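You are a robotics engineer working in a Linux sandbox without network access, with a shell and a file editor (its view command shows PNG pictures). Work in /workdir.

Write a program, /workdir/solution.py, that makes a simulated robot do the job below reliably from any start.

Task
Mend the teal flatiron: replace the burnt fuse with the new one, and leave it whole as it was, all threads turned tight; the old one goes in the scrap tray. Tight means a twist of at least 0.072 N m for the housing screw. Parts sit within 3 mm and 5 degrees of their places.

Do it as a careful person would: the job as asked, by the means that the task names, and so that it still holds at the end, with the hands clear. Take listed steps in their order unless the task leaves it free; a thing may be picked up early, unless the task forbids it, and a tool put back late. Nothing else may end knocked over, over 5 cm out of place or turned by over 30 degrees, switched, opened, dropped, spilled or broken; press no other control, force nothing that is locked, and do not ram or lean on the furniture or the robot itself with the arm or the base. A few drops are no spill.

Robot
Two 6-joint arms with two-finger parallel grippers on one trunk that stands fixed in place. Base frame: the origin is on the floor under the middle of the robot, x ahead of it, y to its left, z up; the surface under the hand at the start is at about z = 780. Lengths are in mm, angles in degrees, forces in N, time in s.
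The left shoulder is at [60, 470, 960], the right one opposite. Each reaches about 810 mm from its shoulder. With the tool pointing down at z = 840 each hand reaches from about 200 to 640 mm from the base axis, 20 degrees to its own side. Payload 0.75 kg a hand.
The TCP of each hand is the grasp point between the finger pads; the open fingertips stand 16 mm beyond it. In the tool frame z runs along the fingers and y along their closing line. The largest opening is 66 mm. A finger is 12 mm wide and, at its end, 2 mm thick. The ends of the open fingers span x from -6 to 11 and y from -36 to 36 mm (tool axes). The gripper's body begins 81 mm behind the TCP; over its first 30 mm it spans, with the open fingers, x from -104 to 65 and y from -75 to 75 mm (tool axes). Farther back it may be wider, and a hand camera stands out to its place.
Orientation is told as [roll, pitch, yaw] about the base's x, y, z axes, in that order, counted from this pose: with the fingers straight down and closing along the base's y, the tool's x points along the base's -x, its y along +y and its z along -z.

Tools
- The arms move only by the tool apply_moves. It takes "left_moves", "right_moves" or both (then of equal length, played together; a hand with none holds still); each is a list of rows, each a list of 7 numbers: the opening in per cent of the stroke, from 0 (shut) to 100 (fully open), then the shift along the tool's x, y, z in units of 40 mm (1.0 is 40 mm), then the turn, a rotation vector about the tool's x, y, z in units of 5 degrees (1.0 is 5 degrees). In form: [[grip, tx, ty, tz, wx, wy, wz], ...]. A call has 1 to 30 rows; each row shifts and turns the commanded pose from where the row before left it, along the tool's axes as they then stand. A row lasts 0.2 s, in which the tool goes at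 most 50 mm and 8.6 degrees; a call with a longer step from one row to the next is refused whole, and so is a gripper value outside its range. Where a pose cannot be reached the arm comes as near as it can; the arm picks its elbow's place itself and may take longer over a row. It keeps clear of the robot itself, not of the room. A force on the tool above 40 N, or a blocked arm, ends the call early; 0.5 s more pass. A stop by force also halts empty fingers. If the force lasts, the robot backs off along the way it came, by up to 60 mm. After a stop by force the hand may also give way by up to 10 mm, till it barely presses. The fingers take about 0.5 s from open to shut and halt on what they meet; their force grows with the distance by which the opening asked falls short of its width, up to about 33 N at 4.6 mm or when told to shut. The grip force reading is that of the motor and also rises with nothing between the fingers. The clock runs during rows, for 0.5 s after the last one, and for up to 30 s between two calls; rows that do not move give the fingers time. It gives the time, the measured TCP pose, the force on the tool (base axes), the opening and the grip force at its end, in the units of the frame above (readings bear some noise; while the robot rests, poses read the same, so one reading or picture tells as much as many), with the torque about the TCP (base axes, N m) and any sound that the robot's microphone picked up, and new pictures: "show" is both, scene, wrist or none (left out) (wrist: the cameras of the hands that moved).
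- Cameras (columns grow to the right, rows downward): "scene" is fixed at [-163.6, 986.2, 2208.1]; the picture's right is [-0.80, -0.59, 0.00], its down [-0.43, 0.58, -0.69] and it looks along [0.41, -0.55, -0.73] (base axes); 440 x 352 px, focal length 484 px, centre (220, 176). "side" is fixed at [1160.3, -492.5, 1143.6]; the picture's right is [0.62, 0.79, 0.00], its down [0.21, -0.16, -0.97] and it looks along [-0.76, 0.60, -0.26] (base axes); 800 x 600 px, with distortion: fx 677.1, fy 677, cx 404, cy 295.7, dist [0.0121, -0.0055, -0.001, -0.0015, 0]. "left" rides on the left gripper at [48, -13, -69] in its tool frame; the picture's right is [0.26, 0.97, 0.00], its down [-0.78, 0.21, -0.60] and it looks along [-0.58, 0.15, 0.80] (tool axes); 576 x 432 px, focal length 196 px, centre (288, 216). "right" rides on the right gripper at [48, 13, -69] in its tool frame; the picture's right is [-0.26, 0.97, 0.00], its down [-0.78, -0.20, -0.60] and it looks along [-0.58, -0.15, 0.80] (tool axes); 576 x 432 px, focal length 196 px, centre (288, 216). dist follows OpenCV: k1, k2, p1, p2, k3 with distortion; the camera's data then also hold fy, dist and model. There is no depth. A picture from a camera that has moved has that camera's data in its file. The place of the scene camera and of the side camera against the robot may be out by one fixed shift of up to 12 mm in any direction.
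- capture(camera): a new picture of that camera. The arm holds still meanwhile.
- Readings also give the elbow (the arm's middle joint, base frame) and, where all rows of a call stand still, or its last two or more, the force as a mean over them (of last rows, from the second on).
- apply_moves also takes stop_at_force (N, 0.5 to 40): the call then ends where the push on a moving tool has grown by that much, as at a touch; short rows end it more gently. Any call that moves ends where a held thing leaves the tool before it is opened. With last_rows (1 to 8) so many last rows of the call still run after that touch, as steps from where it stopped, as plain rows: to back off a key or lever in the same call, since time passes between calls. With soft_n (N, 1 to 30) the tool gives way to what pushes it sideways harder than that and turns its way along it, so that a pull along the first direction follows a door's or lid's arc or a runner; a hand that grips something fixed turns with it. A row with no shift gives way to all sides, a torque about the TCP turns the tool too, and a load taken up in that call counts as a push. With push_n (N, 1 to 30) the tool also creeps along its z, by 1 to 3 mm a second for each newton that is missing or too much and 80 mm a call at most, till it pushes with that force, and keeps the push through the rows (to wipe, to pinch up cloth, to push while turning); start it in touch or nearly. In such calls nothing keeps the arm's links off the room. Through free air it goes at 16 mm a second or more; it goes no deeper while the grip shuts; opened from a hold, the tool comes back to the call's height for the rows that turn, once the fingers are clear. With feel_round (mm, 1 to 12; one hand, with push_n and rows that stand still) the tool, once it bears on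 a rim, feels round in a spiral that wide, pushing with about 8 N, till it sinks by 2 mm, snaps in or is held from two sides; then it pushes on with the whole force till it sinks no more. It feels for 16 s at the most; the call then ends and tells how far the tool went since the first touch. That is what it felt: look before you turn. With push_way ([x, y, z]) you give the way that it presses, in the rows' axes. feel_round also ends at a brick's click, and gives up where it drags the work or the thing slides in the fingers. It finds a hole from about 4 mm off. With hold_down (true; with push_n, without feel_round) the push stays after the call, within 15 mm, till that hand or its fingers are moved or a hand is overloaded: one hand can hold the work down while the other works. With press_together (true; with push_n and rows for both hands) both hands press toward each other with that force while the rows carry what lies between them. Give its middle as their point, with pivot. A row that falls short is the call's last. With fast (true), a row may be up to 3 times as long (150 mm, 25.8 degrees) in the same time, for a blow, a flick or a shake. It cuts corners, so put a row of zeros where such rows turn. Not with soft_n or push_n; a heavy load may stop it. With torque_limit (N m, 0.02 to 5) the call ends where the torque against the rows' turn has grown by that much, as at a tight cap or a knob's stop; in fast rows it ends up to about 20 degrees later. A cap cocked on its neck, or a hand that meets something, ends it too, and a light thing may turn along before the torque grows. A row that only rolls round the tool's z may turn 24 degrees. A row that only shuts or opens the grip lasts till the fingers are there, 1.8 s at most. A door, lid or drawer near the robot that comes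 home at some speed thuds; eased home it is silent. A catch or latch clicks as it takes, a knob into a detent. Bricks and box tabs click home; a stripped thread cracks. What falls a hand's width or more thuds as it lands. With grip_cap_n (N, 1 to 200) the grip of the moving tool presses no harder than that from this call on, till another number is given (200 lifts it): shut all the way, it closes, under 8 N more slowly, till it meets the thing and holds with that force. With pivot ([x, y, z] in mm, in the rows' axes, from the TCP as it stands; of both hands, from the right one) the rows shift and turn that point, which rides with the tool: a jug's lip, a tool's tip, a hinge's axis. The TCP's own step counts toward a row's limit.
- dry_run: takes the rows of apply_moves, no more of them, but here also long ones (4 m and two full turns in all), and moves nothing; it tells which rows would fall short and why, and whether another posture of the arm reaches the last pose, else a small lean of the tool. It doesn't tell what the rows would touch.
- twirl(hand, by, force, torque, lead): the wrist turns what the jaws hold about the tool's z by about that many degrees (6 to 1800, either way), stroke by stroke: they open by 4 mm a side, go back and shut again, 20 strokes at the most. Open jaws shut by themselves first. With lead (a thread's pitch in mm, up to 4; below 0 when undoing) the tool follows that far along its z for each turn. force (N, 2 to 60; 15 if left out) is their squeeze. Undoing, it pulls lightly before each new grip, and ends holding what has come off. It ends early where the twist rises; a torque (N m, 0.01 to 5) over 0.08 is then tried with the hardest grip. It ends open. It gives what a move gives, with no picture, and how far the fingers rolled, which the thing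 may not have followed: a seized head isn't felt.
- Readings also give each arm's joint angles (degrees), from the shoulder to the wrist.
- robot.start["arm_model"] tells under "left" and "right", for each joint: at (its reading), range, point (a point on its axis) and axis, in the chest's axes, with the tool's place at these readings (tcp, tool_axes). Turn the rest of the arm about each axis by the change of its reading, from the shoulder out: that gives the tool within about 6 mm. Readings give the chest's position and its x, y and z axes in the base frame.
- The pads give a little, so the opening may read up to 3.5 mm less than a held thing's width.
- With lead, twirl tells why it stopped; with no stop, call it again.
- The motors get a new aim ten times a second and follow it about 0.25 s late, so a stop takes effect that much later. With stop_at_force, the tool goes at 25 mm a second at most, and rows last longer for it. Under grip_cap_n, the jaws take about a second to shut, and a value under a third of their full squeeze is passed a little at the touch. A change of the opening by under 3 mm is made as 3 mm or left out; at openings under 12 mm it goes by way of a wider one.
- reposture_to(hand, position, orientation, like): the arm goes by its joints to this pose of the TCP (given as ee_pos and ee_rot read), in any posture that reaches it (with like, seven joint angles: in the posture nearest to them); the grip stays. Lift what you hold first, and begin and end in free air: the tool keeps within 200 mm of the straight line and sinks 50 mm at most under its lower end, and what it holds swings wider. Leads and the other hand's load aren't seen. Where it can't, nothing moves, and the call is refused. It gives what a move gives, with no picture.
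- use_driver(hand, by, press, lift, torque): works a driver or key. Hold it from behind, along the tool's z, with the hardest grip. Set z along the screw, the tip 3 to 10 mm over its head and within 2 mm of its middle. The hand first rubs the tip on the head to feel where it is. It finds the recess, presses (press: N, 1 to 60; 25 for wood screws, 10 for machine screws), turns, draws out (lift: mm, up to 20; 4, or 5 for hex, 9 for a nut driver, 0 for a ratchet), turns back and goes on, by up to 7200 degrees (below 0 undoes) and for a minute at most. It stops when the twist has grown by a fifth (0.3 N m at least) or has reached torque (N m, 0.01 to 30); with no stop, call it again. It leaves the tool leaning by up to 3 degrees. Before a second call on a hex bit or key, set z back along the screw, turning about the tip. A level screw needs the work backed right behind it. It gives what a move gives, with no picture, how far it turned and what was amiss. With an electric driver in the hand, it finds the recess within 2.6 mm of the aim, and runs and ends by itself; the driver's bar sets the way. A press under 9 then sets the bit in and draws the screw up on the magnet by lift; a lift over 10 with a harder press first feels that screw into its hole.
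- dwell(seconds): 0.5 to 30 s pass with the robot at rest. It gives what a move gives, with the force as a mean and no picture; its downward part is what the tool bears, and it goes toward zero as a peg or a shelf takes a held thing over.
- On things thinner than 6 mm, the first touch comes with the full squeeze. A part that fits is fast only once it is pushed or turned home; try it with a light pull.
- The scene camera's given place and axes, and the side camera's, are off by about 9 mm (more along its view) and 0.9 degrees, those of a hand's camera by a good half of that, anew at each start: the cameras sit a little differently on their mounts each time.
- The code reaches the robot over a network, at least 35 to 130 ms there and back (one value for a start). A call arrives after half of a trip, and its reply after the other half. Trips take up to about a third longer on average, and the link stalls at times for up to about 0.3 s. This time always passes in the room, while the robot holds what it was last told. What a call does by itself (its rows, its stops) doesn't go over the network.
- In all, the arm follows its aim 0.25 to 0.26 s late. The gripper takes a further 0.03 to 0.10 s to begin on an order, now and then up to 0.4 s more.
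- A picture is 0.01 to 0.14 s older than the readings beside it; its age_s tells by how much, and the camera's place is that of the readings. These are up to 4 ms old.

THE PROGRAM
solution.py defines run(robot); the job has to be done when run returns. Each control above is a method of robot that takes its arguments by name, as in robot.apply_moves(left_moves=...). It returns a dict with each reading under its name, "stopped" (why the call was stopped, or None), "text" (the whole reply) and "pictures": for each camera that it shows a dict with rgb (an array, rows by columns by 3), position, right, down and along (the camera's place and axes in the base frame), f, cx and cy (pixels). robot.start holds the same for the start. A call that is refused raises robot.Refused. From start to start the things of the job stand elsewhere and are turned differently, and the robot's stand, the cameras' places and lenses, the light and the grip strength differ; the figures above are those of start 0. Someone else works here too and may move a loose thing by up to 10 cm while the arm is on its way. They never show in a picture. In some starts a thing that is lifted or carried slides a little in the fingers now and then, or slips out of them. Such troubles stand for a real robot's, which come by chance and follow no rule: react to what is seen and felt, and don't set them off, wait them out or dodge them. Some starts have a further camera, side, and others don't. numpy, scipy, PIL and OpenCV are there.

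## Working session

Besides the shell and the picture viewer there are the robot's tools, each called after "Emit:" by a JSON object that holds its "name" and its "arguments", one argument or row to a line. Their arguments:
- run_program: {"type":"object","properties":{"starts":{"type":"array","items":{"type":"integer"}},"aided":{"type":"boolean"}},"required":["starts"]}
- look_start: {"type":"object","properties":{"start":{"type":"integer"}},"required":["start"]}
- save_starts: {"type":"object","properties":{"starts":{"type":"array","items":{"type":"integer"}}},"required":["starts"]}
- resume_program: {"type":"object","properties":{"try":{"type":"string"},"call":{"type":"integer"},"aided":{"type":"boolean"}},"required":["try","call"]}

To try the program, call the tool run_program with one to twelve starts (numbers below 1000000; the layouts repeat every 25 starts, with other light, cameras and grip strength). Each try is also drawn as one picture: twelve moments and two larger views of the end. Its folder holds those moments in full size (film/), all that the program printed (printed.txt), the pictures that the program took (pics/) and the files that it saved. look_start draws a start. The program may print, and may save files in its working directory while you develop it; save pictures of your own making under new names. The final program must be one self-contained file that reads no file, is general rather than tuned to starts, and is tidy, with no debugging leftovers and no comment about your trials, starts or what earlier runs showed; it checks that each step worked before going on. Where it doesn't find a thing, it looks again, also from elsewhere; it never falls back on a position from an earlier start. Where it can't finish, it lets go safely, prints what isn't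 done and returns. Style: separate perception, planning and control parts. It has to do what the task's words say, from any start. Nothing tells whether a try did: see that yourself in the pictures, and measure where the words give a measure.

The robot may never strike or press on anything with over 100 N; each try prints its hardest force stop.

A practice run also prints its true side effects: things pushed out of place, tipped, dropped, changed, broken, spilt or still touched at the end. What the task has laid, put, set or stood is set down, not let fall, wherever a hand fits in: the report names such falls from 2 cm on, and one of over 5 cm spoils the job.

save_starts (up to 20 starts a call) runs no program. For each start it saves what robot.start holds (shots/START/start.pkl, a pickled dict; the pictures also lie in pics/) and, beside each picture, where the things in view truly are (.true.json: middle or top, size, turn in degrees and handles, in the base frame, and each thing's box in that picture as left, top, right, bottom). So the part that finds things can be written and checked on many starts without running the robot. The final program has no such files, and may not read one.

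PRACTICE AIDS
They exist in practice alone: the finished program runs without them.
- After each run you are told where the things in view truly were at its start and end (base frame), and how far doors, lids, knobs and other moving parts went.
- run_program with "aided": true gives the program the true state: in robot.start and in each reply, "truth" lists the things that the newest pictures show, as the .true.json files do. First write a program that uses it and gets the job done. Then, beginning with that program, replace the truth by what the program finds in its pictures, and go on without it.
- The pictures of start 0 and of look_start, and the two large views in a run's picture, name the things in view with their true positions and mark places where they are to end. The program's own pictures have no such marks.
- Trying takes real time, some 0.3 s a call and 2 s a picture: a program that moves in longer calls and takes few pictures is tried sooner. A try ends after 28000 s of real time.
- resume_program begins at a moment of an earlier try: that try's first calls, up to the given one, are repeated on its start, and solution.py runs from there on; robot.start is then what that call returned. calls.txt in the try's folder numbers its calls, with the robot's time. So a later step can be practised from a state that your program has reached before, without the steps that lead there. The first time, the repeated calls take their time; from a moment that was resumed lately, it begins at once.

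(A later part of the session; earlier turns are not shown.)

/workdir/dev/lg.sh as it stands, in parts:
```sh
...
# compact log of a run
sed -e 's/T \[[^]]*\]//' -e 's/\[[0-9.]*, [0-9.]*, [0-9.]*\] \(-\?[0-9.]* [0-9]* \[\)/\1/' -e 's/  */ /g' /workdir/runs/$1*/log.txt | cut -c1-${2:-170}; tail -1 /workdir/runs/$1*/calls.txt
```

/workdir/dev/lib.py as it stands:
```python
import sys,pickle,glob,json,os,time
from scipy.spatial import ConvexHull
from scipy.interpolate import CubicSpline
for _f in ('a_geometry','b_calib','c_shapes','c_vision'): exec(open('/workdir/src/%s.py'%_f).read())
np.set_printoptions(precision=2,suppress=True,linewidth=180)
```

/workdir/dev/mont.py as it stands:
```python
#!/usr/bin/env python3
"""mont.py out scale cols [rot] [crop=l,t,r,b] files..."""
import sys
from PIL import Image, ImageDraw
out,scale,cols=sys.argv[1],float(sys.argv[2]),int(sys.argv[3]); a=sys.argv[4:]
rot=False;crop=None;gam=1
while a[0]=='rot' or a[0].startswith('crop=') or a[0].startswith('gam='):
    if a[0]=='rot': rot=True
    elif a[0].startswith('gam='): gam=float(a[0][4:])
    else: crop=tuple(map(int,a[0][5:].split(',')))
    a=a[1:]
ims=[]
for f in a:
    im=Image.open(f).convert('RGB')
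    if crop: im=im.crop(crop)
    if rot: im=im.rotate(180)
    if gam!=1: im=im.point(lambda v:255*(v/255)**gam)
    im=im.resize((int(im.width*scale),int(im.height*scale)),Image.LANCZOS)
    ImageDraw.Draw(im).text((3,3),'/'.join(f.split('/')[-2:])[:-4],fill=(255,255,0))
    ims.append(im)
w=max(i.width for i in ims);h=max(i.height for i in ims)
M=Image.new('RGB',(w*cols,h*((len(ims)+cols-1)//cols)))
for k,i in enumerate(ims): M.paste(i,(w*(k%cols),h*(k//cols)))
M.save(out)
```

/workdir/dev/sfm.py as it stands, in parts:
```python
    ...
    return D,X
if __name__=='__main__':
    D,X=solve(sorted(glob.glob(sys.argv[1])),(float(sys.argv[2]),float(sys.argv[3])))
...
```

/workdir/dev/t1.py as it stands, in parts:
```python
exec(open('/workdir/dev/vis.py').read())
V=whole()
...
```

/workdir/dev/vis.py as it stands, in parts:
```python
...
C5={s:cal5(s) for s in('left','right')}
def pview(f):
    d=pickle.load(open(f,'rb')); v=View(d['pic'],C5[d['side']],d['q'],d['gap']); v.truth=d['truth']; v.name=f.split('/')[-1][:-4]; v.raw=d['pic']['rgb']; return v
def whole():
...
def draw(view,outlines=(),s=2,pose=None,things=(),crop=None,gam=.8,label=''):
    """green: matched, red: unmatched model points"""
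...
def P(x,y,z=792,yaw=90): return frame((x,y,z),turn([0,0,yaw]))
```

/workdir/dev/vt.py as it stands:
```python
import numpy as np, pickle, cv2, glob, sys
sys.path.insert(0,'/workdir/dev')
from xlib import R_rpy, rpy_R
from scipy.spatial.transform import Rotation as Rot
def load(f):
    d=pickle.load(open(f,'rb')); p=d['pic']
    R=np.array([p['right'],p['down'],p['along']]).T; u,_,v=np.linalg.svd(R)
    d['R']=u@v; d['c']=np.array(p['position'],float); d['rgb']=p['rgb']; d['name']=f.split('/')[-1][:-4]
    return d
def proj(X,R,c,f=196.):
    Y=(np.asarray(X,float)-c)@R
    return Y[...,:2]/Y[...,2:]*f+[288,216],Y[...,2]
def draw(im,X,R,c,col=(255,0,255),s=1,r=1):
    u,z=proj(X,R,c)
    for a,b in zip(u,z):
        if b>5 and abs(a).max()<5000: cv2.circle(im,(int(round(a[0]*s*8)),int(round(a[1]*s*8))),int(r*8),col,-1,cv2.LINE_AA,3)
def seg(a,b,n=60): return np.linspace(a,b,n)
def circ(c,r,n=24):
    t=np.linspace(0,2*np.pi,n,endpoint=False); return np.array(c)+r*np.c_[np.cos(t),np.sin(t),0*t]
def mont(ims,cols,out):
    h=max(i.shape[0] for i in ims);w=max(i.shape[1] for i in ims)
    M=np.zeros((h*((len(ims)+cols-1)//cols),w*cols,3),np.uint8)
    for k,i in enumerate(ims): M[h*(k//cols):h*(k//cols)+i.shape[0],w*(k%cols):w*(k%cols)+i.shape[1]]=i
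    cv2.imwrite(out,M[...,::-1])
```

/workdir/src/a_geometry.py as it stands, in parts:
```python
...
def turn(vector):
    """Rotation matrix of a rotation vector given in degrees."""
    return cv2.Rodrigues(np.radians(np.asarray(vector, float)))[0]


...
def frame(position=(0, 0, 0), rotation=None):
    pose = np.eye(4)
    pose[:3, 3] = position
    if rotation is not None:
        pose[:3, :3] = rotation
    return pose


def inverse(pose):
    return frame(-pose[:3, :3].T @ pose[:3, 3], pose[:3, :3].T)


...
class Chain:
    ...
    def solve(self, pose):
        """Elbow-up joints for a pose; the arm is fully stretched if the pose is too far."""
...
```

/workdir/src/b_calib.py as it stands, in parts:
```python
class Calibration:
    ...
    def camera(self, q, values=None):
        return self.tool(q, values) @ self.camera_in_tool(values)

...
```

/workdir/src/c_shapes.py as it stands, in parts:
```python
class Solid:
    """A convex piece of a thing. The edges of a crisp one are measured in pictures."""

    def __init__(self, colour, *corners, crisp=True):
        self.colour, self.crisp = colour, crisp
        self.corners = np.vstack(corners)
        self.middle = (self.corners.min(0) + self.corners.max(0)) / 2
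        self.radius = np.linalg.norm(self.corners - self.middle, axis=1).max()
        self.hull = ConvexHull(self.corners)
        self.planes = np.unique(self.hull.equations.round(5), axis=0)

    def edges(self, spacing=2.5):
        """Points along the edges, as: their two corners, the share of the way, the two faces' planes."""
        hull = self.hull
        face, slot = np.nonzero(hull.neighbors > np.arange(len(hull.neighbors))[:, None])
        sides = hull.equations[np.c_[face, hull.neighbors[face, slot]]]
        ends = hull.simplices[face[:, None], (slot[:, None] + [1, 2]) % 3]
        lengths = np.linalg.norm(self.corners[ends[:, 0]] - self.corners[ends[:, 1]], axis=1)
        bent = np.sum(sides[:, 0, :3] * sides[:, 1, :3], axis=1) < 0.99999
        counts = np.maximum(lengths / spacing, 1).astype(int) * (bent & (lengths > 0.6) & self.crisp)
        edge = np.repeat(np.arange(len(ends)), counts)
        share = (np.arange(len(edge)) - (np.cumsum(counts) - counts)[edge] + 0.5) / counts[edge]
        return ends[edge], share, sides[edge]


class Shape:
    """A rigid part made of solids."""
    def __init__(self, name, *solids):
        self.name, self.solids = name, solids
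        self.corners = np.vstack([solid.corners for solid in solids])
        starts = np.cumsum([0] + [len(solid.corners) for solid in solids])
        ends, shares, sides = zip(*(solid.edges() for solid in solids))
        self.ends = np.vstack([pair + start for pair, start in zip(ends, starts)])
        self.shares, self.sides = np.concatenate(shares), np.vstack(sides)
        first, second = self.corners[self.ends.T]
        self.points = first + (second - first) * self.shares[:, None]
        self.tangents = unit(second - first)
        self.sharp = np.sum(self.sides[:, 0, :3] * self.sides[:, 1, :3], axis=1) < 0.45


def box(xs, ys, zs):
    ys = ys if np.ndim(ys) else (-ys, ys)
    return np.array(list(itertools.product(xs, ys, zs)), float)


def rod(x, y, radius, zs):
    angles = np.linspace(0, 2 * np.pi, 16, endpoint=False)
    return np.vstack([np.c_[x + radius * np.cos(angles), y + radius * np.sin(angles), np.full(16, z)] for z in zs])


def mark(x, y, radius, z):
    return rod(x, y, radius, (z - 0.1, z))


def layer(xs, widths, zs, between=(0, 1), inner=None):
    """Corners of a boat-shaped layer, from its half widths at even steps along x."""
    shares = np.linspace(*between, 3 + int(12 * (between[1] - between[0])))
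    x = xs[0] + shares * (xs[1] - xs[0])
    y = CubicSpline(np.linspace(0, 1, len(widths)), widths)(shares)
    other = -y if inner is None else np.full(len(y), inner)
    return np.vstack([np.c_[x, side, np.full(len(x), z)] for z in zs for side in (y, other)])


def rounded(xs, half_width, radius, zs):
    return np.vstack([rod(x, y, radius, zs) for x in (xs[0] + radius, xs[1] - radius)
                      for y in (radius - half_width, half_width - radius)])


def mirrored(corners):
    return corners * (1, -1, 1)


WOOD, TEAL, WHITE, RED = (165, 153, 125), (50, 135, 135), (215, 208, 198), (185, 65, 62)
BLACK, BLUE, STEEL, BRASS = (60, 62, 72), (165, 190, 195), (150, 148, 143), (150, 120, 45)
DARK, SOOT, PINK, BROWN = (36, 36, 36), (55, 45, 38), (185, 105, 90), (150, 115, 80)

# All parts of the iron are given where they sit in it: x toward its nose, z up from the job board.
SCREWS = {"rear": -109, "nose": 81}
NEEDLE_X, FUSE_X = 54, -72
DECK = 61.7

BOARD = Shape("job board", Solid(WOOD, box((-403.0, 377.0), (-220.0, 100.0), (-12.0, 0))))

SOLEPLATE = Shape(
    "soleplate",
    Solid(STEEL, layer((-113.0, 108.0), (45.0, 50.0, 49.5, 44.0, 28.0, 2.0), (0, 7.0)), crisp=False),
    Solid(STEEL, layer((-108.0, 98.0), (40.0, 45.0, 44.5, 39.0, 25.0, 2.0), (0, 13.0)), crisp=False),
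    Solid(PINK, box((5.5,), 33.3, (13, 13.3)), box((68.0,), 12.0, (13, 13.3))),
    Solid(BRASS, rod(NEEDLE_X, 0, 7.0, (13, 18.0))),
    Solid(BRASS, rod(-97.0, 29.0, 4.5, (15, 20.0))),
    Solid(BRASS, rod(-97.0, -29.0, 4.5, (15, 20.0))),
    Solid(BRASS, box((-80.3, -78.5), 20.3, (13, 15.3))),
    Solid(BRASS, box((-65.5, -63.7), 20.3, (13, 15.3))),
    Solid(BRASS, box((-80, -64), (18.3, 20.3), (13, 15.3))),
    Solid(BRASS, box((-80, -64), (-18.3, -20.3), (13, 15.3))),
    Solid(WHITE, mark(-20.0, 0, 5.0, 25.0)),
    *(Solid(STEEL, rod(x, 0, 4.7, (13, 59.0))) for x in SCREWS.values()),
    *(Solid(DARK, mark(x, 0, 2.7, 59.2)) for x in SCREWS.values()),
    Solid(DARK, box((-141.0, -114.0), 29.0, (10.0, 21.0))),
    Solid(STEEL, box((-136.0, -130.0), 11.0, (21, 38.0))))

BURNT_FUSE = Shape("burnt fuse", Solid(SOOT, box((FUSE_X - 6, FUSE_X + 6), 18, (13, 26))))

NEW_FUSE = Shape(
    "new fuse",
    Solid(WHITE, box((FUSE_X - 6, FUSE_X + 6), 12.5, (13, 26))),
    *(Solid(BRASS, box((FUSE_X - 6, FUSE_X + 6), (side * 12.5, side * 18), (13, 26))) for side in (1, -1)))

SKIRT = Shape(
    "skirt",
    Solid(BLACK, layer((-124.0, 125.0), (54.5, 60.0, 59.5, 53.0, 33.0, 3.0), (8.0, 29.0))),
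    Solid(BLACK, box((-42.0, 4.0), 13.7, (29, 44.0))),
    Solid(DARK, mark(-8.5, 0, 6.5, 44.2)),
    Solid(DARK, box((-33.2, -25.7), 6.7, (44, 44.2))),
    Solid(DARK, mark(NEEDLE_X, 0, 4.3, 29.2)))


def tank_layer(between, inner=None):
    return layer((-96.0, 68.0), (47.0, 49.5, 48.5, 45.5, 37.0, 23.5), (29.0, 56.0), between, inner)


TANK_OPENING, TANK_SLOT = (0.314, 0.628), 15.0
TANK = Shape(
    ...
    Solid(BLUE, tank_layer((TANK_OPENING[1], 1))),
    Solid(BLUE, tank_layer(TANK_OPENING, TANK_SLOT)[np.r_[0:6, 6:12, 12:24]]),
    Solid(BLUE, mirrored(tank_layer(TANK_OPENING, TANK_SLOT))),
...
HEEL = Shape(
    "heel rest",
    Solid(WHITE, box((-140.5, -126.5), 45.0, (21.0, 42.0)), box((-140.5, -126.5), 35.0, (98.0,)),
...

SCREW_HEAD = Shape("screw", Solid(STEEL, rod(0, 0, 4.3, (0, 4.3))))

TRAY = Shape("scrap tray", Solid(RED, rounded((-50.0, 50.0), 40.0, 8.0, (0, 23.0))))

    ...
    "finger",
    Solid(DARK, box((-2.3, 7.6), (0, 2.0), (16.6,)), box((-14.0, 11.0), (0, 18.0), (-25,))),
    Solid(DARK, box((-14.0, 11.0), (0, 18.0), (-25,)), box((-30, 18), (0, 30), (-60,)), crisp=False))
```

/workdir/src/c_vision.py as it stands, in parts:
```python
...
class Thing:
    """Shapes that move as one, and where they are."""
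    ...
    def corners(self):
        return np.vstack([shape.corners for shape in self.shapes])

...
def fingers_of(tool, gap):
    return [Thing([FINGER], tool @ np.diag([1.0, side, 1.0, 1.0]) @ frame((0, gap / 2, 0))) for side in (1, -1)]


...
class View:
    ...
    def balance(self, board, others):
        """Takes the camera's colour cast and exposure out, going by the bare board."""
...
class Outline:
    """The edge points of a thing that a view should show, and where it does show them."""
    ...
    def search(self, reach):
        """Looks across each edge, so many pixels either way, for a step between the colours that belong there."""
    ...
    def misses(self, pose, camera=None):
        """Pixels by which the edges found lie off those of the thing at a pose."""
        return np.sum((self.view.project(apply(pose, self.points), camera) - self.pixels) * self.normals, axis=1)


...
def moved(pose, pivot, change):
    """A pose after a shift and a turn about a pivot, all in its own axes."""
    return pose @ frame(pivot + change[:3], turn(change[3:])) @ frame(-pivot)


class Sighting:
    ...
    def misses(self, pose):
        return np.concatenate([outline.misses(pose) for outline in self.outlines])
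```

```bash
cd /workdir; cat > dev/fitdims.py <<'E'
"""fit the float literals of src/c_shapes.py to saved views"""
exec(open('/workdir/dev/vis.py').read())
import re
SRC='/workdir/src/c_shapes.py'
src=open(SRC).read(); cut=src.index('# All parts of the iron'); head,body=src[:cut],src[cut:]
pat=re.compile(r'(?<![\w.])\d+\.\d+(?![\w.])')
lits=[m for m in pat.finditer(body)]; D0=np.array([float(m.group()) for m in lits]); ND=len(D0)
def text(D,fmt='%.6f'):
    it=iter(D); return pat.sub(lambda m:fmt%next(it),body)
class S0:
    def __init__(s,c,*k,crisp=True): s.corners=np.vstack(k)
class Sh0:
    def __init__(s,n,*k): s.name=n; s.corners=np.vstack([x.corners for x in k])
G=dict(globals())
def build(D,cheap=False):
    g=dict(G)
    if cheap: g['Solid'],g['Shape']=S0,Sh0
    exec(text(D),g); return {v.name:v for v in g.values() if isinstance(v,(Shape,Sh0))}
NAMES={'skirt':('skirt',(0,0,26)),'tank':('tank',(-15,0,42.5)),'housing':('housing',(-1,0,82)),'needle':('needle',(54,0,49)),'rest':('heel rest',(-117,0,64)),'soleplate':('soleplate',(-15,0,30)),'tray':('scrap tray',(0,0,12))}
POSES={}; VIEWS=[]
def add(key,names,pose,spread):
    if key not in POSES: POSES[key]=dict(names=names,pose=pose,spread=np.array(spread,float),d=np.zeros(6))
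    return key
FLAT=[3,3,.2,.05,.05,2]
add('board',['job board'],P(355,133),[3,3,.01,.01,.01,1])
def episode(v,run,held=(),joined=False):
    ks=['board']; tt={t['name']:t for t in v.truth if 'yaw' in t and 'centre' in t}
    skirt=tt.get('black skirt')
    for n,t in tt.items():
        w=n.split()[-1]
        if w=='fuse': name,c=('new fuse' if 'new' in n else 'burnt fuse'),(-72,0,19.5)
        elif w in NAMES: name,c=NAMES[w]
        else: continue
        if name in held: sp=[3,3,3,3,3,3]
        elif t['tilt']>3: continue
        else: sp=FLAT
        pose=frame(t['centre'],turn([0,0,t['yaw']]))@frame(-np.array(c)); names=[name]
        if name not in held:
            if abs(pose[2,3]-792)<1.8: pose[2,3]=792
            else: sp=[3,3,1.5,.3,.3,2]
        if joined and name in('soleplate','housing','needle'): continue
        if joined and name=='skirt': names=['skirt','soleplate','housing','needle','screws']
        ks.append(add((run,n,tuple(t['centre']),t['yaw'],v.name if name in held else ''),names,pose,sp))
    v.keys=ks; v.d=np.zeros(6); v.run=run; VIEWS.append(v)
for v in whole():
    if v.name=='v44': continue
    v.keys=['board',add('iron',['soleplate','skirt','housing','needle','heel rest','screws'],P(355,133),[2,2,.01,.01,.01,1]),
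            add('new',['new fuse'],frame((461,-13,800),turn([0,0,-53]))@frame((72,0,-19.5)),[2,2,1.5,.5,.5,2]),add('tray',['scrap tray'],P(415,-190,793,-90),[2,2,1,.1,.1,1])]
    v.d=np.zeros(6); v.run='w'; VIEWS.append(v)
R='/workdir/runs/'
for pat_,held,joined in [('012_start5/r[0-5]',(),1),('024_start5/t[01]?',(),0),('026_start5/[ks]0?',(),0),('027_start5/f0?',('burnt fuse',),0),('044_start5/d?',(),1),('051_start5/a0',(),1),('050_start5/a0',(),1),
    ('033_start5/k[01]',('skirt',),0),('033_start5/t[13]',('tank',),0),('033_start5/h[01]',('housing','needle'),0),('010_start5/h[0-4]',('heel rest',),1),('025_start5/a[0-2]',(),0),('026_start5/b[0-2]',(),0),('023_start5/g2',(),1)]:
    for f in sorted(glob.glob(R+pat_+'.pkl')):
        v=pview(f)
        if v.truth: episode(v,pat_[:3],held,joined)
KEYS=list(POSES); NP=ND+6*len(KEYS)+6*len(VIEWS)+12
print(len(VIEWS),'views',len(KEYS),'poses',ND,'dims')
D=D0.copy(); MOUNT={'left':np.zeros(6),'right':np.zeros(6)}
def step(p,d): return p@frame(d[:3],turn(d[3:]))
def posed(k,d=None):
    e=POSES[k]; return moved(e['pose'],e['pivot'],e['d'] if d is None else d)
SH=build(D)
for k,e in POSES.items(): e['pivot']=Thing([SH[n] for n in e['names']],None).middle
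for v in VIEWS:
    v.cam0=v.camera.copy(); v.side='left' if v.calibration is C5['left'] else 'right'
    v.balance(Thing([SH['job board']],posed('board')),[Thing([SH[n] for n in POSES[k]['names']],posed(k)) for k in v.keys[1:]])
def sweep(reach,freach,solve=True,dspread=2.0):
    global D,SH
    SH=build(D); base=build(D,True); dC={n:np.zeros((ND,)+s.corners.shape) for n,s in base.items()}
    for i in range(ND):
        E=D.copy(); E[i]+=.01
        for n,s in build(E,True).items(): dC[n][i]=(s.corners-base[n].corners)/.01 if s.corners.shape==base[n].corners.shape else 0
    H=np.zeros((NP,NP)); g=np.zeros(NP); stats={}
    for vi,v in enumerate(VIEWS):
        v.camera=step(v.cam0,v.d); v.eye=v.camera[:3,3]
        tool=step(v.camera@inverse(v.cam0)@v.tool,MOUNT[v.side])
        def fing(tool): return [Thing([SH['finger']],t.pose) for t in fingers_of(tool,v.gap)]
        v.fingers=fing(tool); things=[Thing([SH[n] for n in POSES[k]['names']],posed(k)) for k in v.keys]; v.out=[]
        for ti,th in enumerate(things+v.fingers):
            isf=ti>=len(things); r=freach if isf else reach
            o=Outline(v,th,[t for t in things+v.fingers if t is not th]).search(r)
            if not len(o.points): continue
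            v.out.append((o,th.pose)); m=o.misses(th.pose)
            cols=[];J=[]
            dP=np.concatenate([dC[s.name][:,s.ends[:,0]]*(1-s.shares[:,None])+dC[s.name][:,s.ends[:,1]]*s.shares[:,None] for s in th.shapes],1)[:,o.index]
            owner=np.concatenate([[s.name]*len(s.points) for s in th.shapes])[o.index]
            grad=np.column_stack([(o.misses(th.pose@frame(e*.01))-m)/.01 for e in np.eye(3)])
            Jd=np.einsum('dnk,nk->nd',dP,grad); used=np.flatnonzero(np.abs(Jd).max(0)>0); cols+=list(used); J.append(Jd[:,used])
            if isf:
                J.append(np.column_stack([(o.misses(fing(step(tool,e*.01))[ti-len(things)].pose)-m)/.01 for e in np.eye(6)])); c0=NP-12+6*(v.side=='right'); cols+=list(range(c0,c0+6))
            else:
                k=v.keys[ti]; J.append(np.column_stack([(o.misses(posed(k,POSES[k]['d']+e*.01))-m)/.01 for e in np.eye(6)])); c0=ND+6*KEYS.index(k); cols+=list(range(c0,c0+6))
                J.append(np.column_stack([(o.misses(th.pose,step(v.cam0,v.d+e*.01))-m)/.01 for e in np.eye(6)])); c0=ND+6*len(KEYS)+6*vi; cols+=list(range(c0,c0+6))
            J=np.hstack(J); w=o.weights/(1+(m/(.45*r))**2)**2*(.05 if isf else .5)
            H[np.ix_(cols,cols)]+=J.T@(J*w[:,None]); g[cols]+=J.T@(m*w)
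            for n in set(owner): s=stats.setdefault(n,[0,0]); s[0]+=np.sum((o.weights*(np.abs(m)<1.2))[owner==n]); s[1]+=np.sum(owner==n)
    print(reach,' '.join('%s %.2f'%(n[:8],a/b) for n,(a,b) in sorted(stats.items())),flush=True)
    if not solve: return
    sp=np.r_[np.full(ND,dspread),np.concatenate([POSES[k]['spread'] for k in KEYS]),np.tile([.3,.3,.3,.06,.06,.06],len(VIEWS)),[.1,.1,.1,.03,.03,.03],[1,1,1,.2,.2,.2]]
    x=np.r_[D-D0,np.concatenate([POSES[k]['d'] for k in KEYS]),np.concatenate([v.d for v in VIEWS]),MOUNT['left'],MOUNT['right']]
    damp=np.r_[np.full(ND,1.),np.zeros(NP-ND)]
    dx=-np.linalg.solve(H+np.diag(1/sp**2+damp),g+x/sp**2); x=x+dx
    D=np.maximum(D0+x[:ND],.05)
    for i,k in enumerate(KEYS): POSES[k]['d']=x[ND+6*i:ND+6*i+6]
    for i,v in enumerate(VIEWS): v.d=x[ND+6*len(KEYS)+6*i:][:6]
    MOUNT['left'],MOUNT['right']=x[-12:-6],x[-6:]
if __name__=='__main__':
    sched=eval(sys.argv[1])
    for k,(r,fr) in enumerate(sched): sweep(r,fr,dspread=.01 if k<2 else 3.)
    sweep(2,2,False); print(MOUNT)
    open('/workdir/dev/fitted.py','w').write(head+text(D,'%.1f'))
    os.makedirs('/workdir/v/f',exist_ok=True)
    for v in VIEWS: cv2.imwrite('/workdir/v/f/%s_%s.png'%(v.run,v.name),draw(v,v.out,s=2,label=v.run)[...,::-1])
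    pickle.dump({k:posed(k) for k in KEYS},open('/workdir/data/poses5.pkl','wb'))
E
python3 - <<'E'
s=open('/workdir/src/c_shapes.py').read()
s=s.replace('''SCREW_HEAD = Shape("screw", Solid(STEEL, rod(0, 0, 4.3, (0, 4.3))))''','''SCREW_HEADS = Shape("screws", *(Solid(STEEL, rod(x, 0, 4.3, (DECK, 66.0))) for x in SCREWS.values()))''')
s=s.replace("Solid(BLUE, tank_layer(TANK_OPENING, TANK_SLOT)[np.r_[0:6, 6:12, 12:24]]),","Solid(BLUE, tank_layer(TANK_OPENING, TANK_SLOT)),")
s=s.replace("TANK_OPENING, TANK_SLOT = (0.314, 0.628), 15.0","TANK_OPENING, TANK_SLOT = (31.4 / 100, 62.8 / 100), 15.0")
s=s.replace("""    shares = np.linspace(*between, 3 + int(12 * (between[1] - between[0])))""","""    shares = np.linspace(*between, 15 if between == (0, 1) else 6)""")
s=s.replace("""    Solid(DARK, box((-2.3, 7.6), (0, 2.0), (16.6,)), box((-14.0, 11.0), (0, 18.0), (-25,))),
    Solid(DARK, box((-14.0, 11.0), (0, 18.0), (-25,)), box((-30, 18), (0, 30), (-60,)), crisp=False))""","""    Solid(DARK, box((-2.3, 7.6), (0.05, 2.0), (16.6,)), box((-9.0, 14.0), (0.05, 18.0), (-20,))))""")
s=s.replace("""    Solid(DARK, mark(NEEDLE_X, 0, 4.3, 29.2)))""","""    Solid(DARK, mark(NEEDLE_X, 0, 4.3, 29.4)))""")
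open('/workdir/src/c_shapes.py','w').write(s)
E
time python3 dev/fitdims.py "[(5,12),(4,12),(4,14),(4,12),(3,10),(3,8),(3,6),(3,4),(2,3),(2,2)]"; diff src/c_shapes.py dev/fitted.py | grep '^>'
```

```text
109 views 81 poses 206 dims
5 burnt fu 0.56 finger 0.15 heel res 0.39 housing 0.53 job boar 0.76 needle 0.76 new fuse 0.67 scrap tr 0.27 screws 0.56 skirt 0.40 soleplat 0.40 tank 0.61
4 burnt fu 0.70 finger 0.33 heel res 0.53 housing 0.61 job boar 0.78 needle 0.83 new fuse 0.76 scrap tr 0.57 screws 0.64 skirt 0.58 soleplat 0.52 tank 0.87
4 burnt fu 0.70 finger 0.39 heel res 0.58 housing 0.61 job boar 0.78 needle 0.85 new fuse 0.77 scrap tr 0.61 screws 0.66 skirt 0.61 soleplat 0.54 tank 0.88
4 burnt fu 0.72 finger 0.45 heel res 0.72 housing 0.65 job boar 0.78 needle 0.88 new fuse 0.77 scrap tr 0.66 screws 0.72 skirt 0.64 soleplat 0.63 tank 0.89
3 burnt fu 0.68 finger 0.46 heel res 0.76 housing 0.67 job boar 0.79 needle 0.88 new fuse 0.78 scrap tr 0.67 screws 0.76 skirt 0.67 soleplat 0.68 tank 0.89
3 burnt fu 0.72 finger 0.46 heel res 0.76 housing 0.68 job boar 0.79 needle 0.89 new fuse 0.78 scrap tr 0.67 screws 0.78 skirt 0.68 soleplat 0.70 tank 0.89
3 burnt fu 0.69 finger 0.47 heel res 0.76 housing 0.68 job boar 0.79 needle 0.89 new fuse 0.77 scrap tr 0.67 screws 0.79 skirt 0.68 soleplat 0.70 tank 0.90
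3 burnt fu 0.69 finger 0.48 heel res 0.76 housing 0.68 job boar 0.79 needle 0.89 new fuse 0.77 scrap tr 0.67 screws 0.78 skirt 0.68 soleplat 0.70 tank 0.90
2 burnt fu 0.69 finger 0.48 heel res 0.76 housing 0.69 job boar 0.79 needle 0.89 new fuse 0.78 scrap tr 0.67 screws 0.81 skirt 0.69 soleplat 0.71 tank 0.90
2 burnt fu 0.69 finger 0.47 heel res 0.76 housing 0.68 job boar 0.79 needle 0.89 new fuse 0.78 scrap tr 0.66 screws 0.80 skirt 0.69 soleplat 0.71 tank 0.89
2 burnt fu 0.71 finger 0.47 heel res 0.77 housing 0.69 job boar 0.79 needle 0.89 new fuse 0.78 scrap tr 0.66 screws 0.80 skirt 0.69 soleplat 0.71 tank 0.89
{'left': array([ 0. , -0.1,  0.1, -0. , -0. ,  0. ]), 'right': array([-0.3,  0.2,  0.1, -0. ,  0. ,  0.1])}
> DECK = 61.6
> BOARD = Shape("job board", Solid(WOOD, box((-403.1, 377.2), (-219.9, 100.0), (-11.3, 0))))
>     Solid(PINK, box((6.6,), 35.5, (13, 12.4)), box((69.4,), 13.8, (13, 13.1))),
>     Solid(BRASS, rod(NEEDLE_X, 0, 7.2, (13, 18.0))),
>     Solid(BRASS, rod(-96.1, 28.7, 4.6, (15, 19.2))),
>     Solid(BRASS, rod(-96.3, -28.3, 4.8, (15, 18.6))),
>     Solid(BRASS, box((-79.9, -77.6), 21.6, (13, 15.1))),
>     Solid(BRASS, box((-65.0, -62.7), 20.2, (13, 13.8))),
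>     Solid(BRASS, box((-80, -64), (18.3, 20.7), (13, 15.2))),
>     Solid(BRASS, box((-80, -64), (-18.3, -19.3), (13, 16.7))),
>     Solid(WHITE, mark(-18.9, 0, 4.1, 22.7)),
>     *(Solid(STEEL, rod(x, 0, 4.8, (13, 57.6))) for x in SCREWS.values()),
>     *(Solid(DARK, mark(x, 0, 2.8, 57.9)) for x in SCREWS.values()),
>     Solid(DARK, box((-141.1, -113.4), 29.8, (8.2, 19.9))),
>     Solid(STEEL, box((-134.7, -132.4), 12.0, (21, 37.9))))
>     Solid(WHITE, box((FUSE_X - 6, FUSE_X + 6), 12.4, (13, 26))),
>     *(Solid(BRASS, box((FUSE_X - 6, FUSE_X + 6), (side * 12.4, side * 18), (13, 26))) for side in (1, -1)))
>     Solid(BLACK, layer((-123.8, 124.9), (54.8, 60.1, 60.0, 51.9, 33.2, 3.3), (6.8, 30.0))),
>     Solid(BLACK, box((-43.5, 5.4), 12.8, (29, 45.2))),
>     Solid(DARK, mark(-8.4, 0, 6.7, 44.1)),
>     Solid(DARK, box((-33.6, -25.9), 6.8, (44, 44.1))),
>     Solid(DARK, mark(NEEDLE_X, 0, 4.4, 29.4)))
>     return layer((-95.5, 68.9), (47.2, 49.4, 49.1, 45.5, 37.3, 24.3), (29.9, 55.0), between, inner)
> TANK_OPENING, TANK_SLOT = (31.4 / 100, 62.9 / 100), 15.0
>     Solid(RED, mark(NEEDLE_X, 0, 8.1, 56.2)),
>     Solid(TEAL, layer((-123.0, 122.6), (53.3, 58.7, 58.5, 50.6, 32.7, 3.7), (29.6,)),
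>           layer((-119.9, 118.3), (49.9, 55.0, 54.6, 46.9, 29.3, 2.2), (59.3,)),
>           layer((-117.1, 114.7), (47.5, 52.0, 51.8, 44.3, 27.8, 1.3), (DECK,))),
>     Solid(TEAL, rounded((-89.1, 23.1), 14.0, 9.2, (117.5, 125.3)), rounded((-86.1, 15.4), 14.1, 12.2, (130.2,)),
>           rounded((-76.6, 8.3), 6.6, 6.6, (135.3,))))
> NEEDLE = Shape("needle", Solid(RED, rod(NEEDLE_X, 0, 10.9, (61.5, 80.7)), rod(NEEDLE_X, 0, 9.1, (82.0,))))
>     Solid(WHITE, box((-140.2, -126.7), 44.6, (19.2, 42.9)), box((-140.6, -126.5), 35.3, (96.0,)),
>           box((-140.5, -126.6), 30.7, (101.8,)), box((-140.6, -126.6), 24.0, (104.3,))),
>     Solid(WHITE, box((-125.1, -93.5), 30.0, (65.1, 71.0))),
>     Solid(DARK, mark(0, 0, 8.0, 141.0)[:, ::-1] * (-1, 1, 1) + (0, 0, 85.5)))
> SCREW_HEADS = Shape("screws", *(Solid(STEEL, rod(x, 0, 4.0, (DECK, 64.6))) for x in SCREWS.values()))
> TRAY = Shape("scrap tray", Solid(RED, rounded((-50.1, 47.7), 38.9, 7.5, (0, 22.1))))
>     Solid(DARK, box((-2.0, 8.8), (0.4, 0.4), (17.0,)), box((-8.9, 16.3), (1.3, 16.7), (-20,))))
real	2m5.590s
user	3m1.121s
sys	0m5.564s
```

```bash
cd /workdir; python3 dev/mont.py v/m.png 0.75 2 v/f/w_v19.png v/f/w_v35.png v/f/026_s06.png v/f/010_h2.png
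```

```text
(no output)
```

View /workdir/v/m.png

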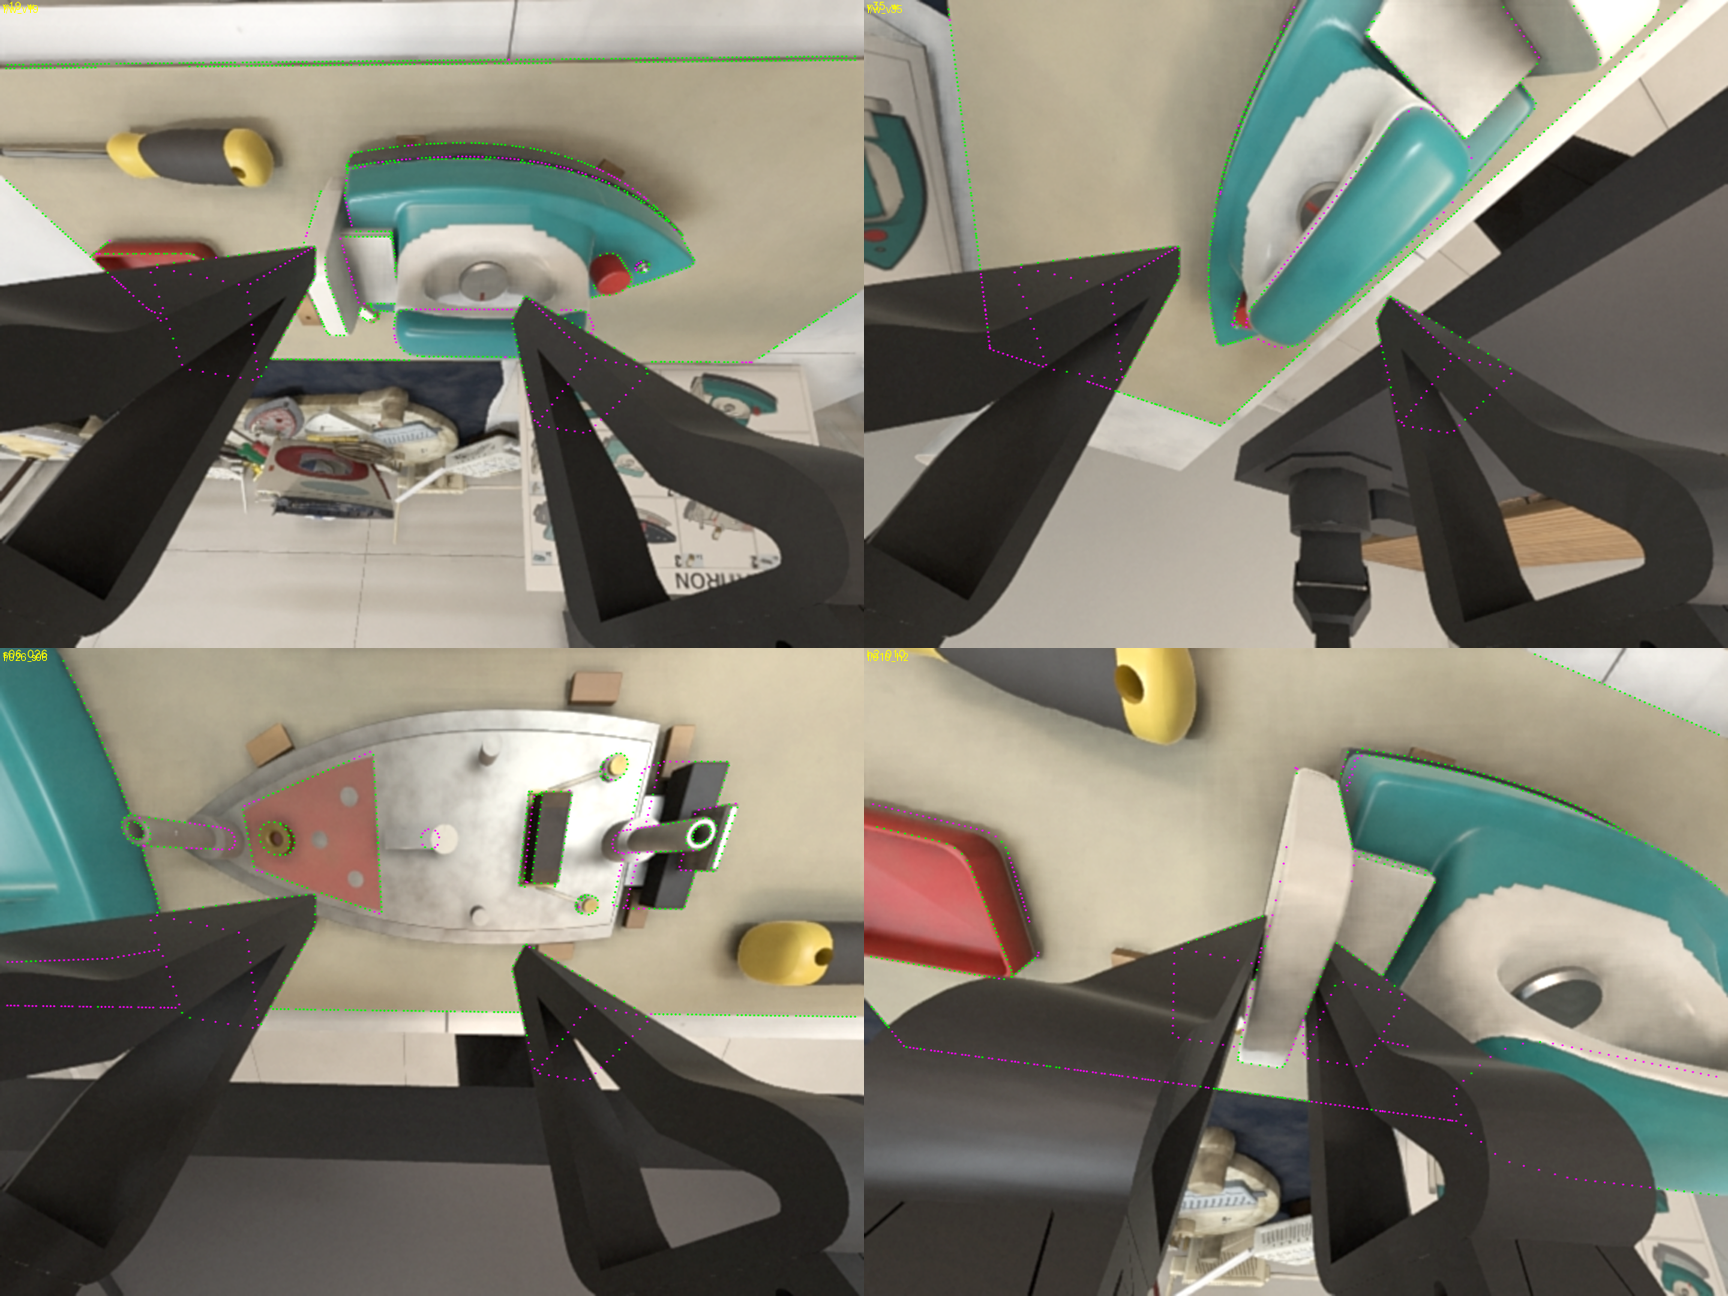

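```bash
cd /workdir; cp dev/fitted.py src/c_shapes.py; python3 - <<'E'
s=open('/workdir/src/c_shapes.py').read()
i=s.index('# All parts of the iron')
s=s[:i]+'''# All parts of the iron are given where they sit in it: x toward its nose, z up from the job board.
SCREWS = {"rear": -109.0, "nose": 81}
NEEDLE_X, FUSE_X = 54.0, -71.5
FLOOR, DECK = 13.0, 61.6

BOARD = Shape("job board", Solid(WOOD, box((-403.1, 377.2), (-219.9, 100.0), (-11.3, 0))))


def holder_walls(inner=(6.5, 18.4), outer=(8.6, 20.4), top=15.2):
    for side in (1, -1):
        yield box((FUSE_X + side * inner[0], FUSE_X + side * outer[0]), outer[1], (FLOOR, top))
        yield box((FUSE_X - outer[0], FUSE_X + outer[0]), (side * inner[1], side * outer[1]), (FLOOR, top))


def fuse_piece(ys):
    half = 6.0
    return box((FUSE_X - half, FUSE_X + half), ys, (FLOOR, 26.0))


SOLEPLATE = Shape(
    "soleplate",
    Solid(STEEL, layer((-113.0, 110.0), (46.0, 51.0, 50.5, 44.0, 28.0, 2.0), (0, 6.0)), creases=False),
    Solid(STEEL, layer((-108.0, 98.0), (40.0, 45.0, 44.5, 39.0, 25.0, 2.0), (0, FLOOR)), crisp=False),
    Solid(PINK, box((6.6,), 35.0, (FLOOR, FLOOR + 3 / 10)), box((69.4,), 13.8, (FLOOR, FLOOR + 3 / 10))),
    Solid(BRASS, rod(NEEDLE_X, 0, 7.2, (FLOOR, 18.0))),
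    *(Solid(BRASS, rod(-96.2, side * 28.5, 4.7, (15, 19.0))) for side in (1, -1)),
    *(Solid(BRASS, wall, creases=False) for wall in holder_walls()),
    *(Solid(STEEL, rod(x, 0, 4.8, (FLOOR, 57.6)), creases=False) for x in SCREWS.values()),
    *(Solid(DARK, mark(x, 0, 2.8, 57.9)) for x in SCREWS.values()),
    Solid(DARK, box((-141.1, -124.0), 29.8, (8.2, 19.9)), creases=False),
    Solid(STEEL, box((-134.7, -132.4), 12.0, (19, 37.9))))

FUSE_END, FUSE_CAP = 18.0, 12.4
BURNT_FUSE = Shape("burnt fuse", Solid(SOOT, fuse_piece(FUSE_END), creases=False))
NEW_FUSE = Shape(
    "new fuse",
    Solid(WHITE, fuse_piece(FUSE_CAP)),
    *(Solid(BRASS, fuse_piece((side * FUSE_CAP, side * FUSE_END)), creases=False) for side in (1, -1)))

SKIRT = Shape(
    "skirt",
    Solid(BLACK, layer((-123.8, 124.9), (54.8, 60.1, 60.0, 51.9, 33.2, 3.3), (6.8, 29.8))),
    Solid(BLACK, box((-42.5, 4.4), 13.3, (29, 44.0))),
    Solid(DARK, mark(-8.4, 0, 6.7, 44.3)),
    Solid(DARK, box((-33.6, -25.9), 6.8, (43, 44.3))),
    Solid(DARK, mark(NEEDLE_X, 0, 4.4, 30.1)))


def tank_layer(between, inner=None):
    return layer((-95.5, 68.9), (47.2, 49.4, 49.1, 45.5, 37.3, 24.3), (29.9, 55.0), between, inner)


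TANK_OPENING, TANK_SLOT = (31.4 / 100, 62.9 / 100), 15.0
TANK = Shape(
    "tank",
    Solid(BLUE, tank_layer((0, TANK_OPENING[0]))),
    Solid(BLUE, tank_layer((TANK_OPENING[1], 1))),
    Solid(BLUE, tank_layer(TANK_OPENING, TANK_SLOT)),
    Solid(BLUE, mirrored(tank_layer(TANK_OPENING, TANK_SLOT))),
    Solid(RED, mark(NEEDLE_X, 0, 8.1, 56.2)),
    Solid(BLACK, mark(NEEDLE_X, 0, 4, 56.6), crisp=False))

HOUSING = Shape(
    "housing",
    Solid(TEAL, layer((-123.0, 122.6), (53.3, 58.7, 58.5, 50.6, 32.7, 3.7), (29.6,)),
          layer((-119.9, 118.3), (49.9, 55.0, 54.6, 46.9, 29.3, 2.2), (59.3,)),
          layer((-117.1, 114.7), (47.5, 52.0, 51.8, 44.3, 27.8, 1.3), (DECK,))),
    Solid(TEAL, rounded((-91, 38), 42, 16, (61,)), rounded((-90, 36), 37, 18, (75,)), crisp=False),
    Solid(WHITE, rounded((-89, 34), 34, 20, (76,)), rounded((-88, 22), 12, 10, (117,)), crisp=False),
    Solid(TEAL, rod(-80.0, 5.0, 9.0, (117.5,)), rod(-80.0, -5.0, 9.0, (117.5,)), rod(-30.0, 0, 15.0, (118.0, 125.0)),
          rod(10.0, 0, 13.0, (117.5,)), rod(8.0, 0, 13.0, (125.0,)), rod(5.0, 0, 11.0, (130.0,)),
          rod(2.0, 0, 6.0, (134.0,)), rounded((-89.0, -40), 14.5, 9.2, (125.3,)),
          rounded((-86.1, -40), 12.5, 9.0, (131.0,)), rounded((-79.0, -40), 6.6, 5.0, (135.3,)), creases=False))

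NEEDLE = Shape("needle", Solid(RED, rod(NEEDLE_X, 0, 10.9, (61.5, 80.7)), rod(NEEDLE_X, 0, 9.1, (82.0,))))

HEEL_FACES = -140.5, -126.6
HEEL = Shape(
    "heel rest",
    Solid(WHITE, box(HEEL_FACES, 42.0, (20.0,)), box(HEEL_FACES, 45.0, (26.0,)), box(HEEL_FACES, 44.6, (42.9,)),
          box(HEEL_FACES, 35.3, (96.0,)), box(HEEL_FACES, 30.7, (101.8,)), box(HEEL_FACES, 24.0, (104.3,))),
    Solid(WHITE, box((-130, -93.5), 30.0, (65.1, 71.0))),
    Solid(DARK, mark(0, 0, 8.0, 141.0)[:, ::-1] * (-1, 1, 1) + (0, 0, 85.5)))

SCREW_HEADS = Shape("screws", *(Solid(STEEL, rod(x, 0, 4.0, (DECK, 65.0)), creases=False) for x in SCREWS.values()))

TRAY_LENGTH = 49.5
TRAY = Shape("scrap tray", Solid(RED, rounded((-TRAY_LENGTH, TRAY_LENGTH), 39.5, 7.5, (22.5,)),
                                 rounded((2.0 - TRAY_LENGTH, TRAY_LENGTH - 2.0), 37.0, 7.5, (0,)), creases=False))

# The finger on the tool's +y side when the hand is shut.
FINGER_WAIST = box((-8.9, 16.3), (1.3, 16.7), (-20,))
FINGER = Shape(
    "finger",
    Solid(DARK, box((-2.0, 8.8), (0.2, 0.8), (17.0,)), FINGER_WAIST, creases=False),
    Solid(DARK, FINGER_WAIST, box((-14, 22), (1, 28), (-36,)), box((-18, 27), (1, 32), (-50, -66)), crisp=False))
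'''
s=s.replace('''    """A convex piece of a thing. The edges of a crisp one are measured in pictures."""

    def __init__(self, colour, *corners, crisp=True):
        self.colour, self.crisp = colour, crisp''','''    """A convex piece of a thing. A crisp one is measured by its outline, and by its creases if they show."""

    def __init__(self, colour, *corners, crisp=True, creases=True):
        self.colour, self.crisp, self.creases = colour, crisp, creases''')
s=s.replace('''        self.sharp = np.sum(self.sides[:, 0, :3] * self.sides[:, 1, :3], axis=1) < 0.45
''','''        creases = np.repeat([solid.creases for solid in solids], [len(share) for share in shares])
        self.sharp = creases & (np.sum(self.sides[:, 0, :3] * self.sides[:, 1, :3], axis=1) < 0.45)
''')
open('/workdir/src/c_shapes.py','w').write(s)
E
sed -i 's/def __init__(s,c,\*k,crisp=True)/def __init__(s,c,*k,**o)/' dev/fitdims.py
time python3 dev/fitdims.py "[(4,4),(3,4),(4,4),(4,4),(3,4),(3,3),(3,3),(2,2),(2,2)]" | tail -3; diff src/c_shapes.py dev/fitted.py | grep '^>'
python3 dev/mont.py v/m.png 0.75 2 v/f/w_v23.png v/f/033_h0.png v/f/027_f00.png v/f/010_h2.png
```

```text
2 burnt fu 0.72 finger 0.94 heel res 0.88 housing 0.80 job boar 0.97 needle 0.91 new fuse 0.90 scrap tr 0.90 screws 0.85 skirt 0.71 soleplat 0.74 tank 0.94
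2 burnt fu 0.71 finger 0.94 heel res 0.88 housing 0.79 job boar 0.96 needle 0.91 new fuse 0.90 scrap tr 0.90 screws 0.85 skirt 0.71 soleplat 0.74 tank 0.94
{'left': array([-0., -0.,  0., -0.,  0.,  0.]), 'right': array([-0.2,  0.1, -0.2, -0.1,  0. ,  0.2])}
> SCREWS = {"rear": -107.9, "nose": 81}
> NEEDLE_X, FUSE_X = 54.1, -70.9
> FLOOR, DECK = 12.8, 62.2
> def holder_walls(inner=(6.3, 18.4), outer=(8.5, 20.3), top=15.3):
>     half = 6.2
>     return box((FUSE_X - half, FUSE_X + half), ys, (FLOOR, 24.0))
>     Solid(STEEL, layer((-113.3, 111.4), (47.4, 51.8, 51.1, 44.3, 28.4, 3.4), (0, 6.8)), creases=False),
>     Solid(PINK, box((6.9,), 35.5, (FLOOR, FLOOR + 3 / 10)), box((69.8,), 13.9, (FLOOR, FLOOR + 3 / 10))),
>     Solid(BRASS, rod(NEEDLE_X, 0, 7.1, (FLOOR, 18.4))),
>     *(Solid(BRASS, rod(-95.8, side * 28.5, 4.8, (15, 18.5))) for side in (1, -1)),
>     *(Solid(STEEL, rod(x, 0, 4.9, (FLOOR, 57.7)), creases=False) for x in SCREWS.values()),
>     *(Solid(DARK, mark(x, 0, 2.8, 58.4)) for x in SCREWS.values()),
>     Solid(DARK, box((-140.8, -123.7), 29.8, (7.5, 19.7)), creases=False),
>     Solid(STEEL, box((-134.1, -132.0), 12.0, (19, 38.0))))
> FUSE_END, FUSE_CAP = 18.1, 12.5
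>     Solid(BLACK, layer((-123.7, 125.0), (54.8, 60.1, 59.9, 51.8, 33.2, 3.3), (6.7, 30.1))),
>     Solid(BLACK, box((-43.3, 5.5), 12.8, (29, 45.4))),
>     Solid(DARK, mark(-8.3, 0, 6.8, 44.3)),
>     Solid(DARK, box((-33.9, -26.0), 6.9, (43, 44.2))),
>     Solid(DARK, mark(NEEDLE_X, 0, 4.4, 30.0)))
>     return layer((-95.4, 69.0), (47.2, 49.4, 49.1, 45.5, 37.3, 24.3), (29.9, 55.0), between, inner)
>     Solid(TEAL, layer((-122.5, 122.3), (53.2, 58.7, 58.4, 50.6, 32.7, 3.9), (29.5,)),
>           layer((-119.5, 118.5), (49.9, 55.0, 54.6, 46.9, 29.3, 2.2), (59.3,)),
>           layer((-116.0, 113.2), (45.8, 51.3, 52.0, 44.0, 27.2, 0.1), (DECK,))),
>     Solid(TEAL, rod(-82.7, 6.0, 6.2, (115.5,)), rod(-82.5, -6.8, 6.3, (116.8,)), rod(-30.2, 0, 14.5, (122.2, 129.1)),
>           rod(11.7, 0, 13.0, (117.6,)), rod(6.8, 0, 14.8, (123.9,)), rod(1.4, 0, 13.7, (130.9,)),
>           rod(0.1, 0, 8.5, (133.6,)), rounded((-87.7, -40), 14.6, 8.9, (125.4,)),
>           rounded((-85.5, -40), 13.7, 10.5, (130.2,)), rounded((-77.9, -40), 8.6, 6.1, (134.0,)), creases=False))
> NEEDLE = Shape("needle", Solid(RED, rod(NEEDLE_X, 0, 10.9, (61.4, 80.8)), rod(NEEDLE_X, 0, 9.1, (81.8,))))
> HEEL_FACES = -140.4, -126.4
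>     Solid(WHITE, box(HEEL_FACES, 42.4, (19.1,)), box(HEEL_FACES, 44.7, (26.2,)), box(HEEL_FACES, 44.5, (42.9,)),
>           box(HEEL_FACES, 35.4, (95.8,)), box(HEEL_FACES, 30.2, (102.2,)), box(HEEL_FACES, 23.2, (104.3,))),
>     Solid(WHITE, box((-130, -93.3), 29.9, (62.5, 70.9))),
>     Solid(DARK, mark(0, 0, 8.0, 140.8)[:, ::-1] * (-1, 1, 1) + (0, 0, 85.6)))
> 
> SCREW_HEADS = Shape("screws", *(Solid(STEEL, rod(x, 0, 3.8, (DECK, 65.1)), creases=False) for x in SCREWS.values()))
> 
> TRAY_LENGTH = 49.3
> TRAY = Shape("scrap tray", Solid(RED, rounded((-TRAY_LENGTH, TRAY_LENGTH), 38.7, 7.2, (20.6,)),
>                                  rounded((2.9 - TRAY_LENGTH, TRAY_LENGTH - 0.6), 38.1, 5.4, (0,)), creases=False))
> FINGER_WAIST = box((-14.0, 16.0), (3.5, 17.6), (-20,))
>     Solid(DARK, box((-1.5, 8.4), (0.2, 1.8), (16.7,)), FINGER_WAIST, creases=False),
real	1m58.867s
user	2m55.261s
sys	0m7.690s
```

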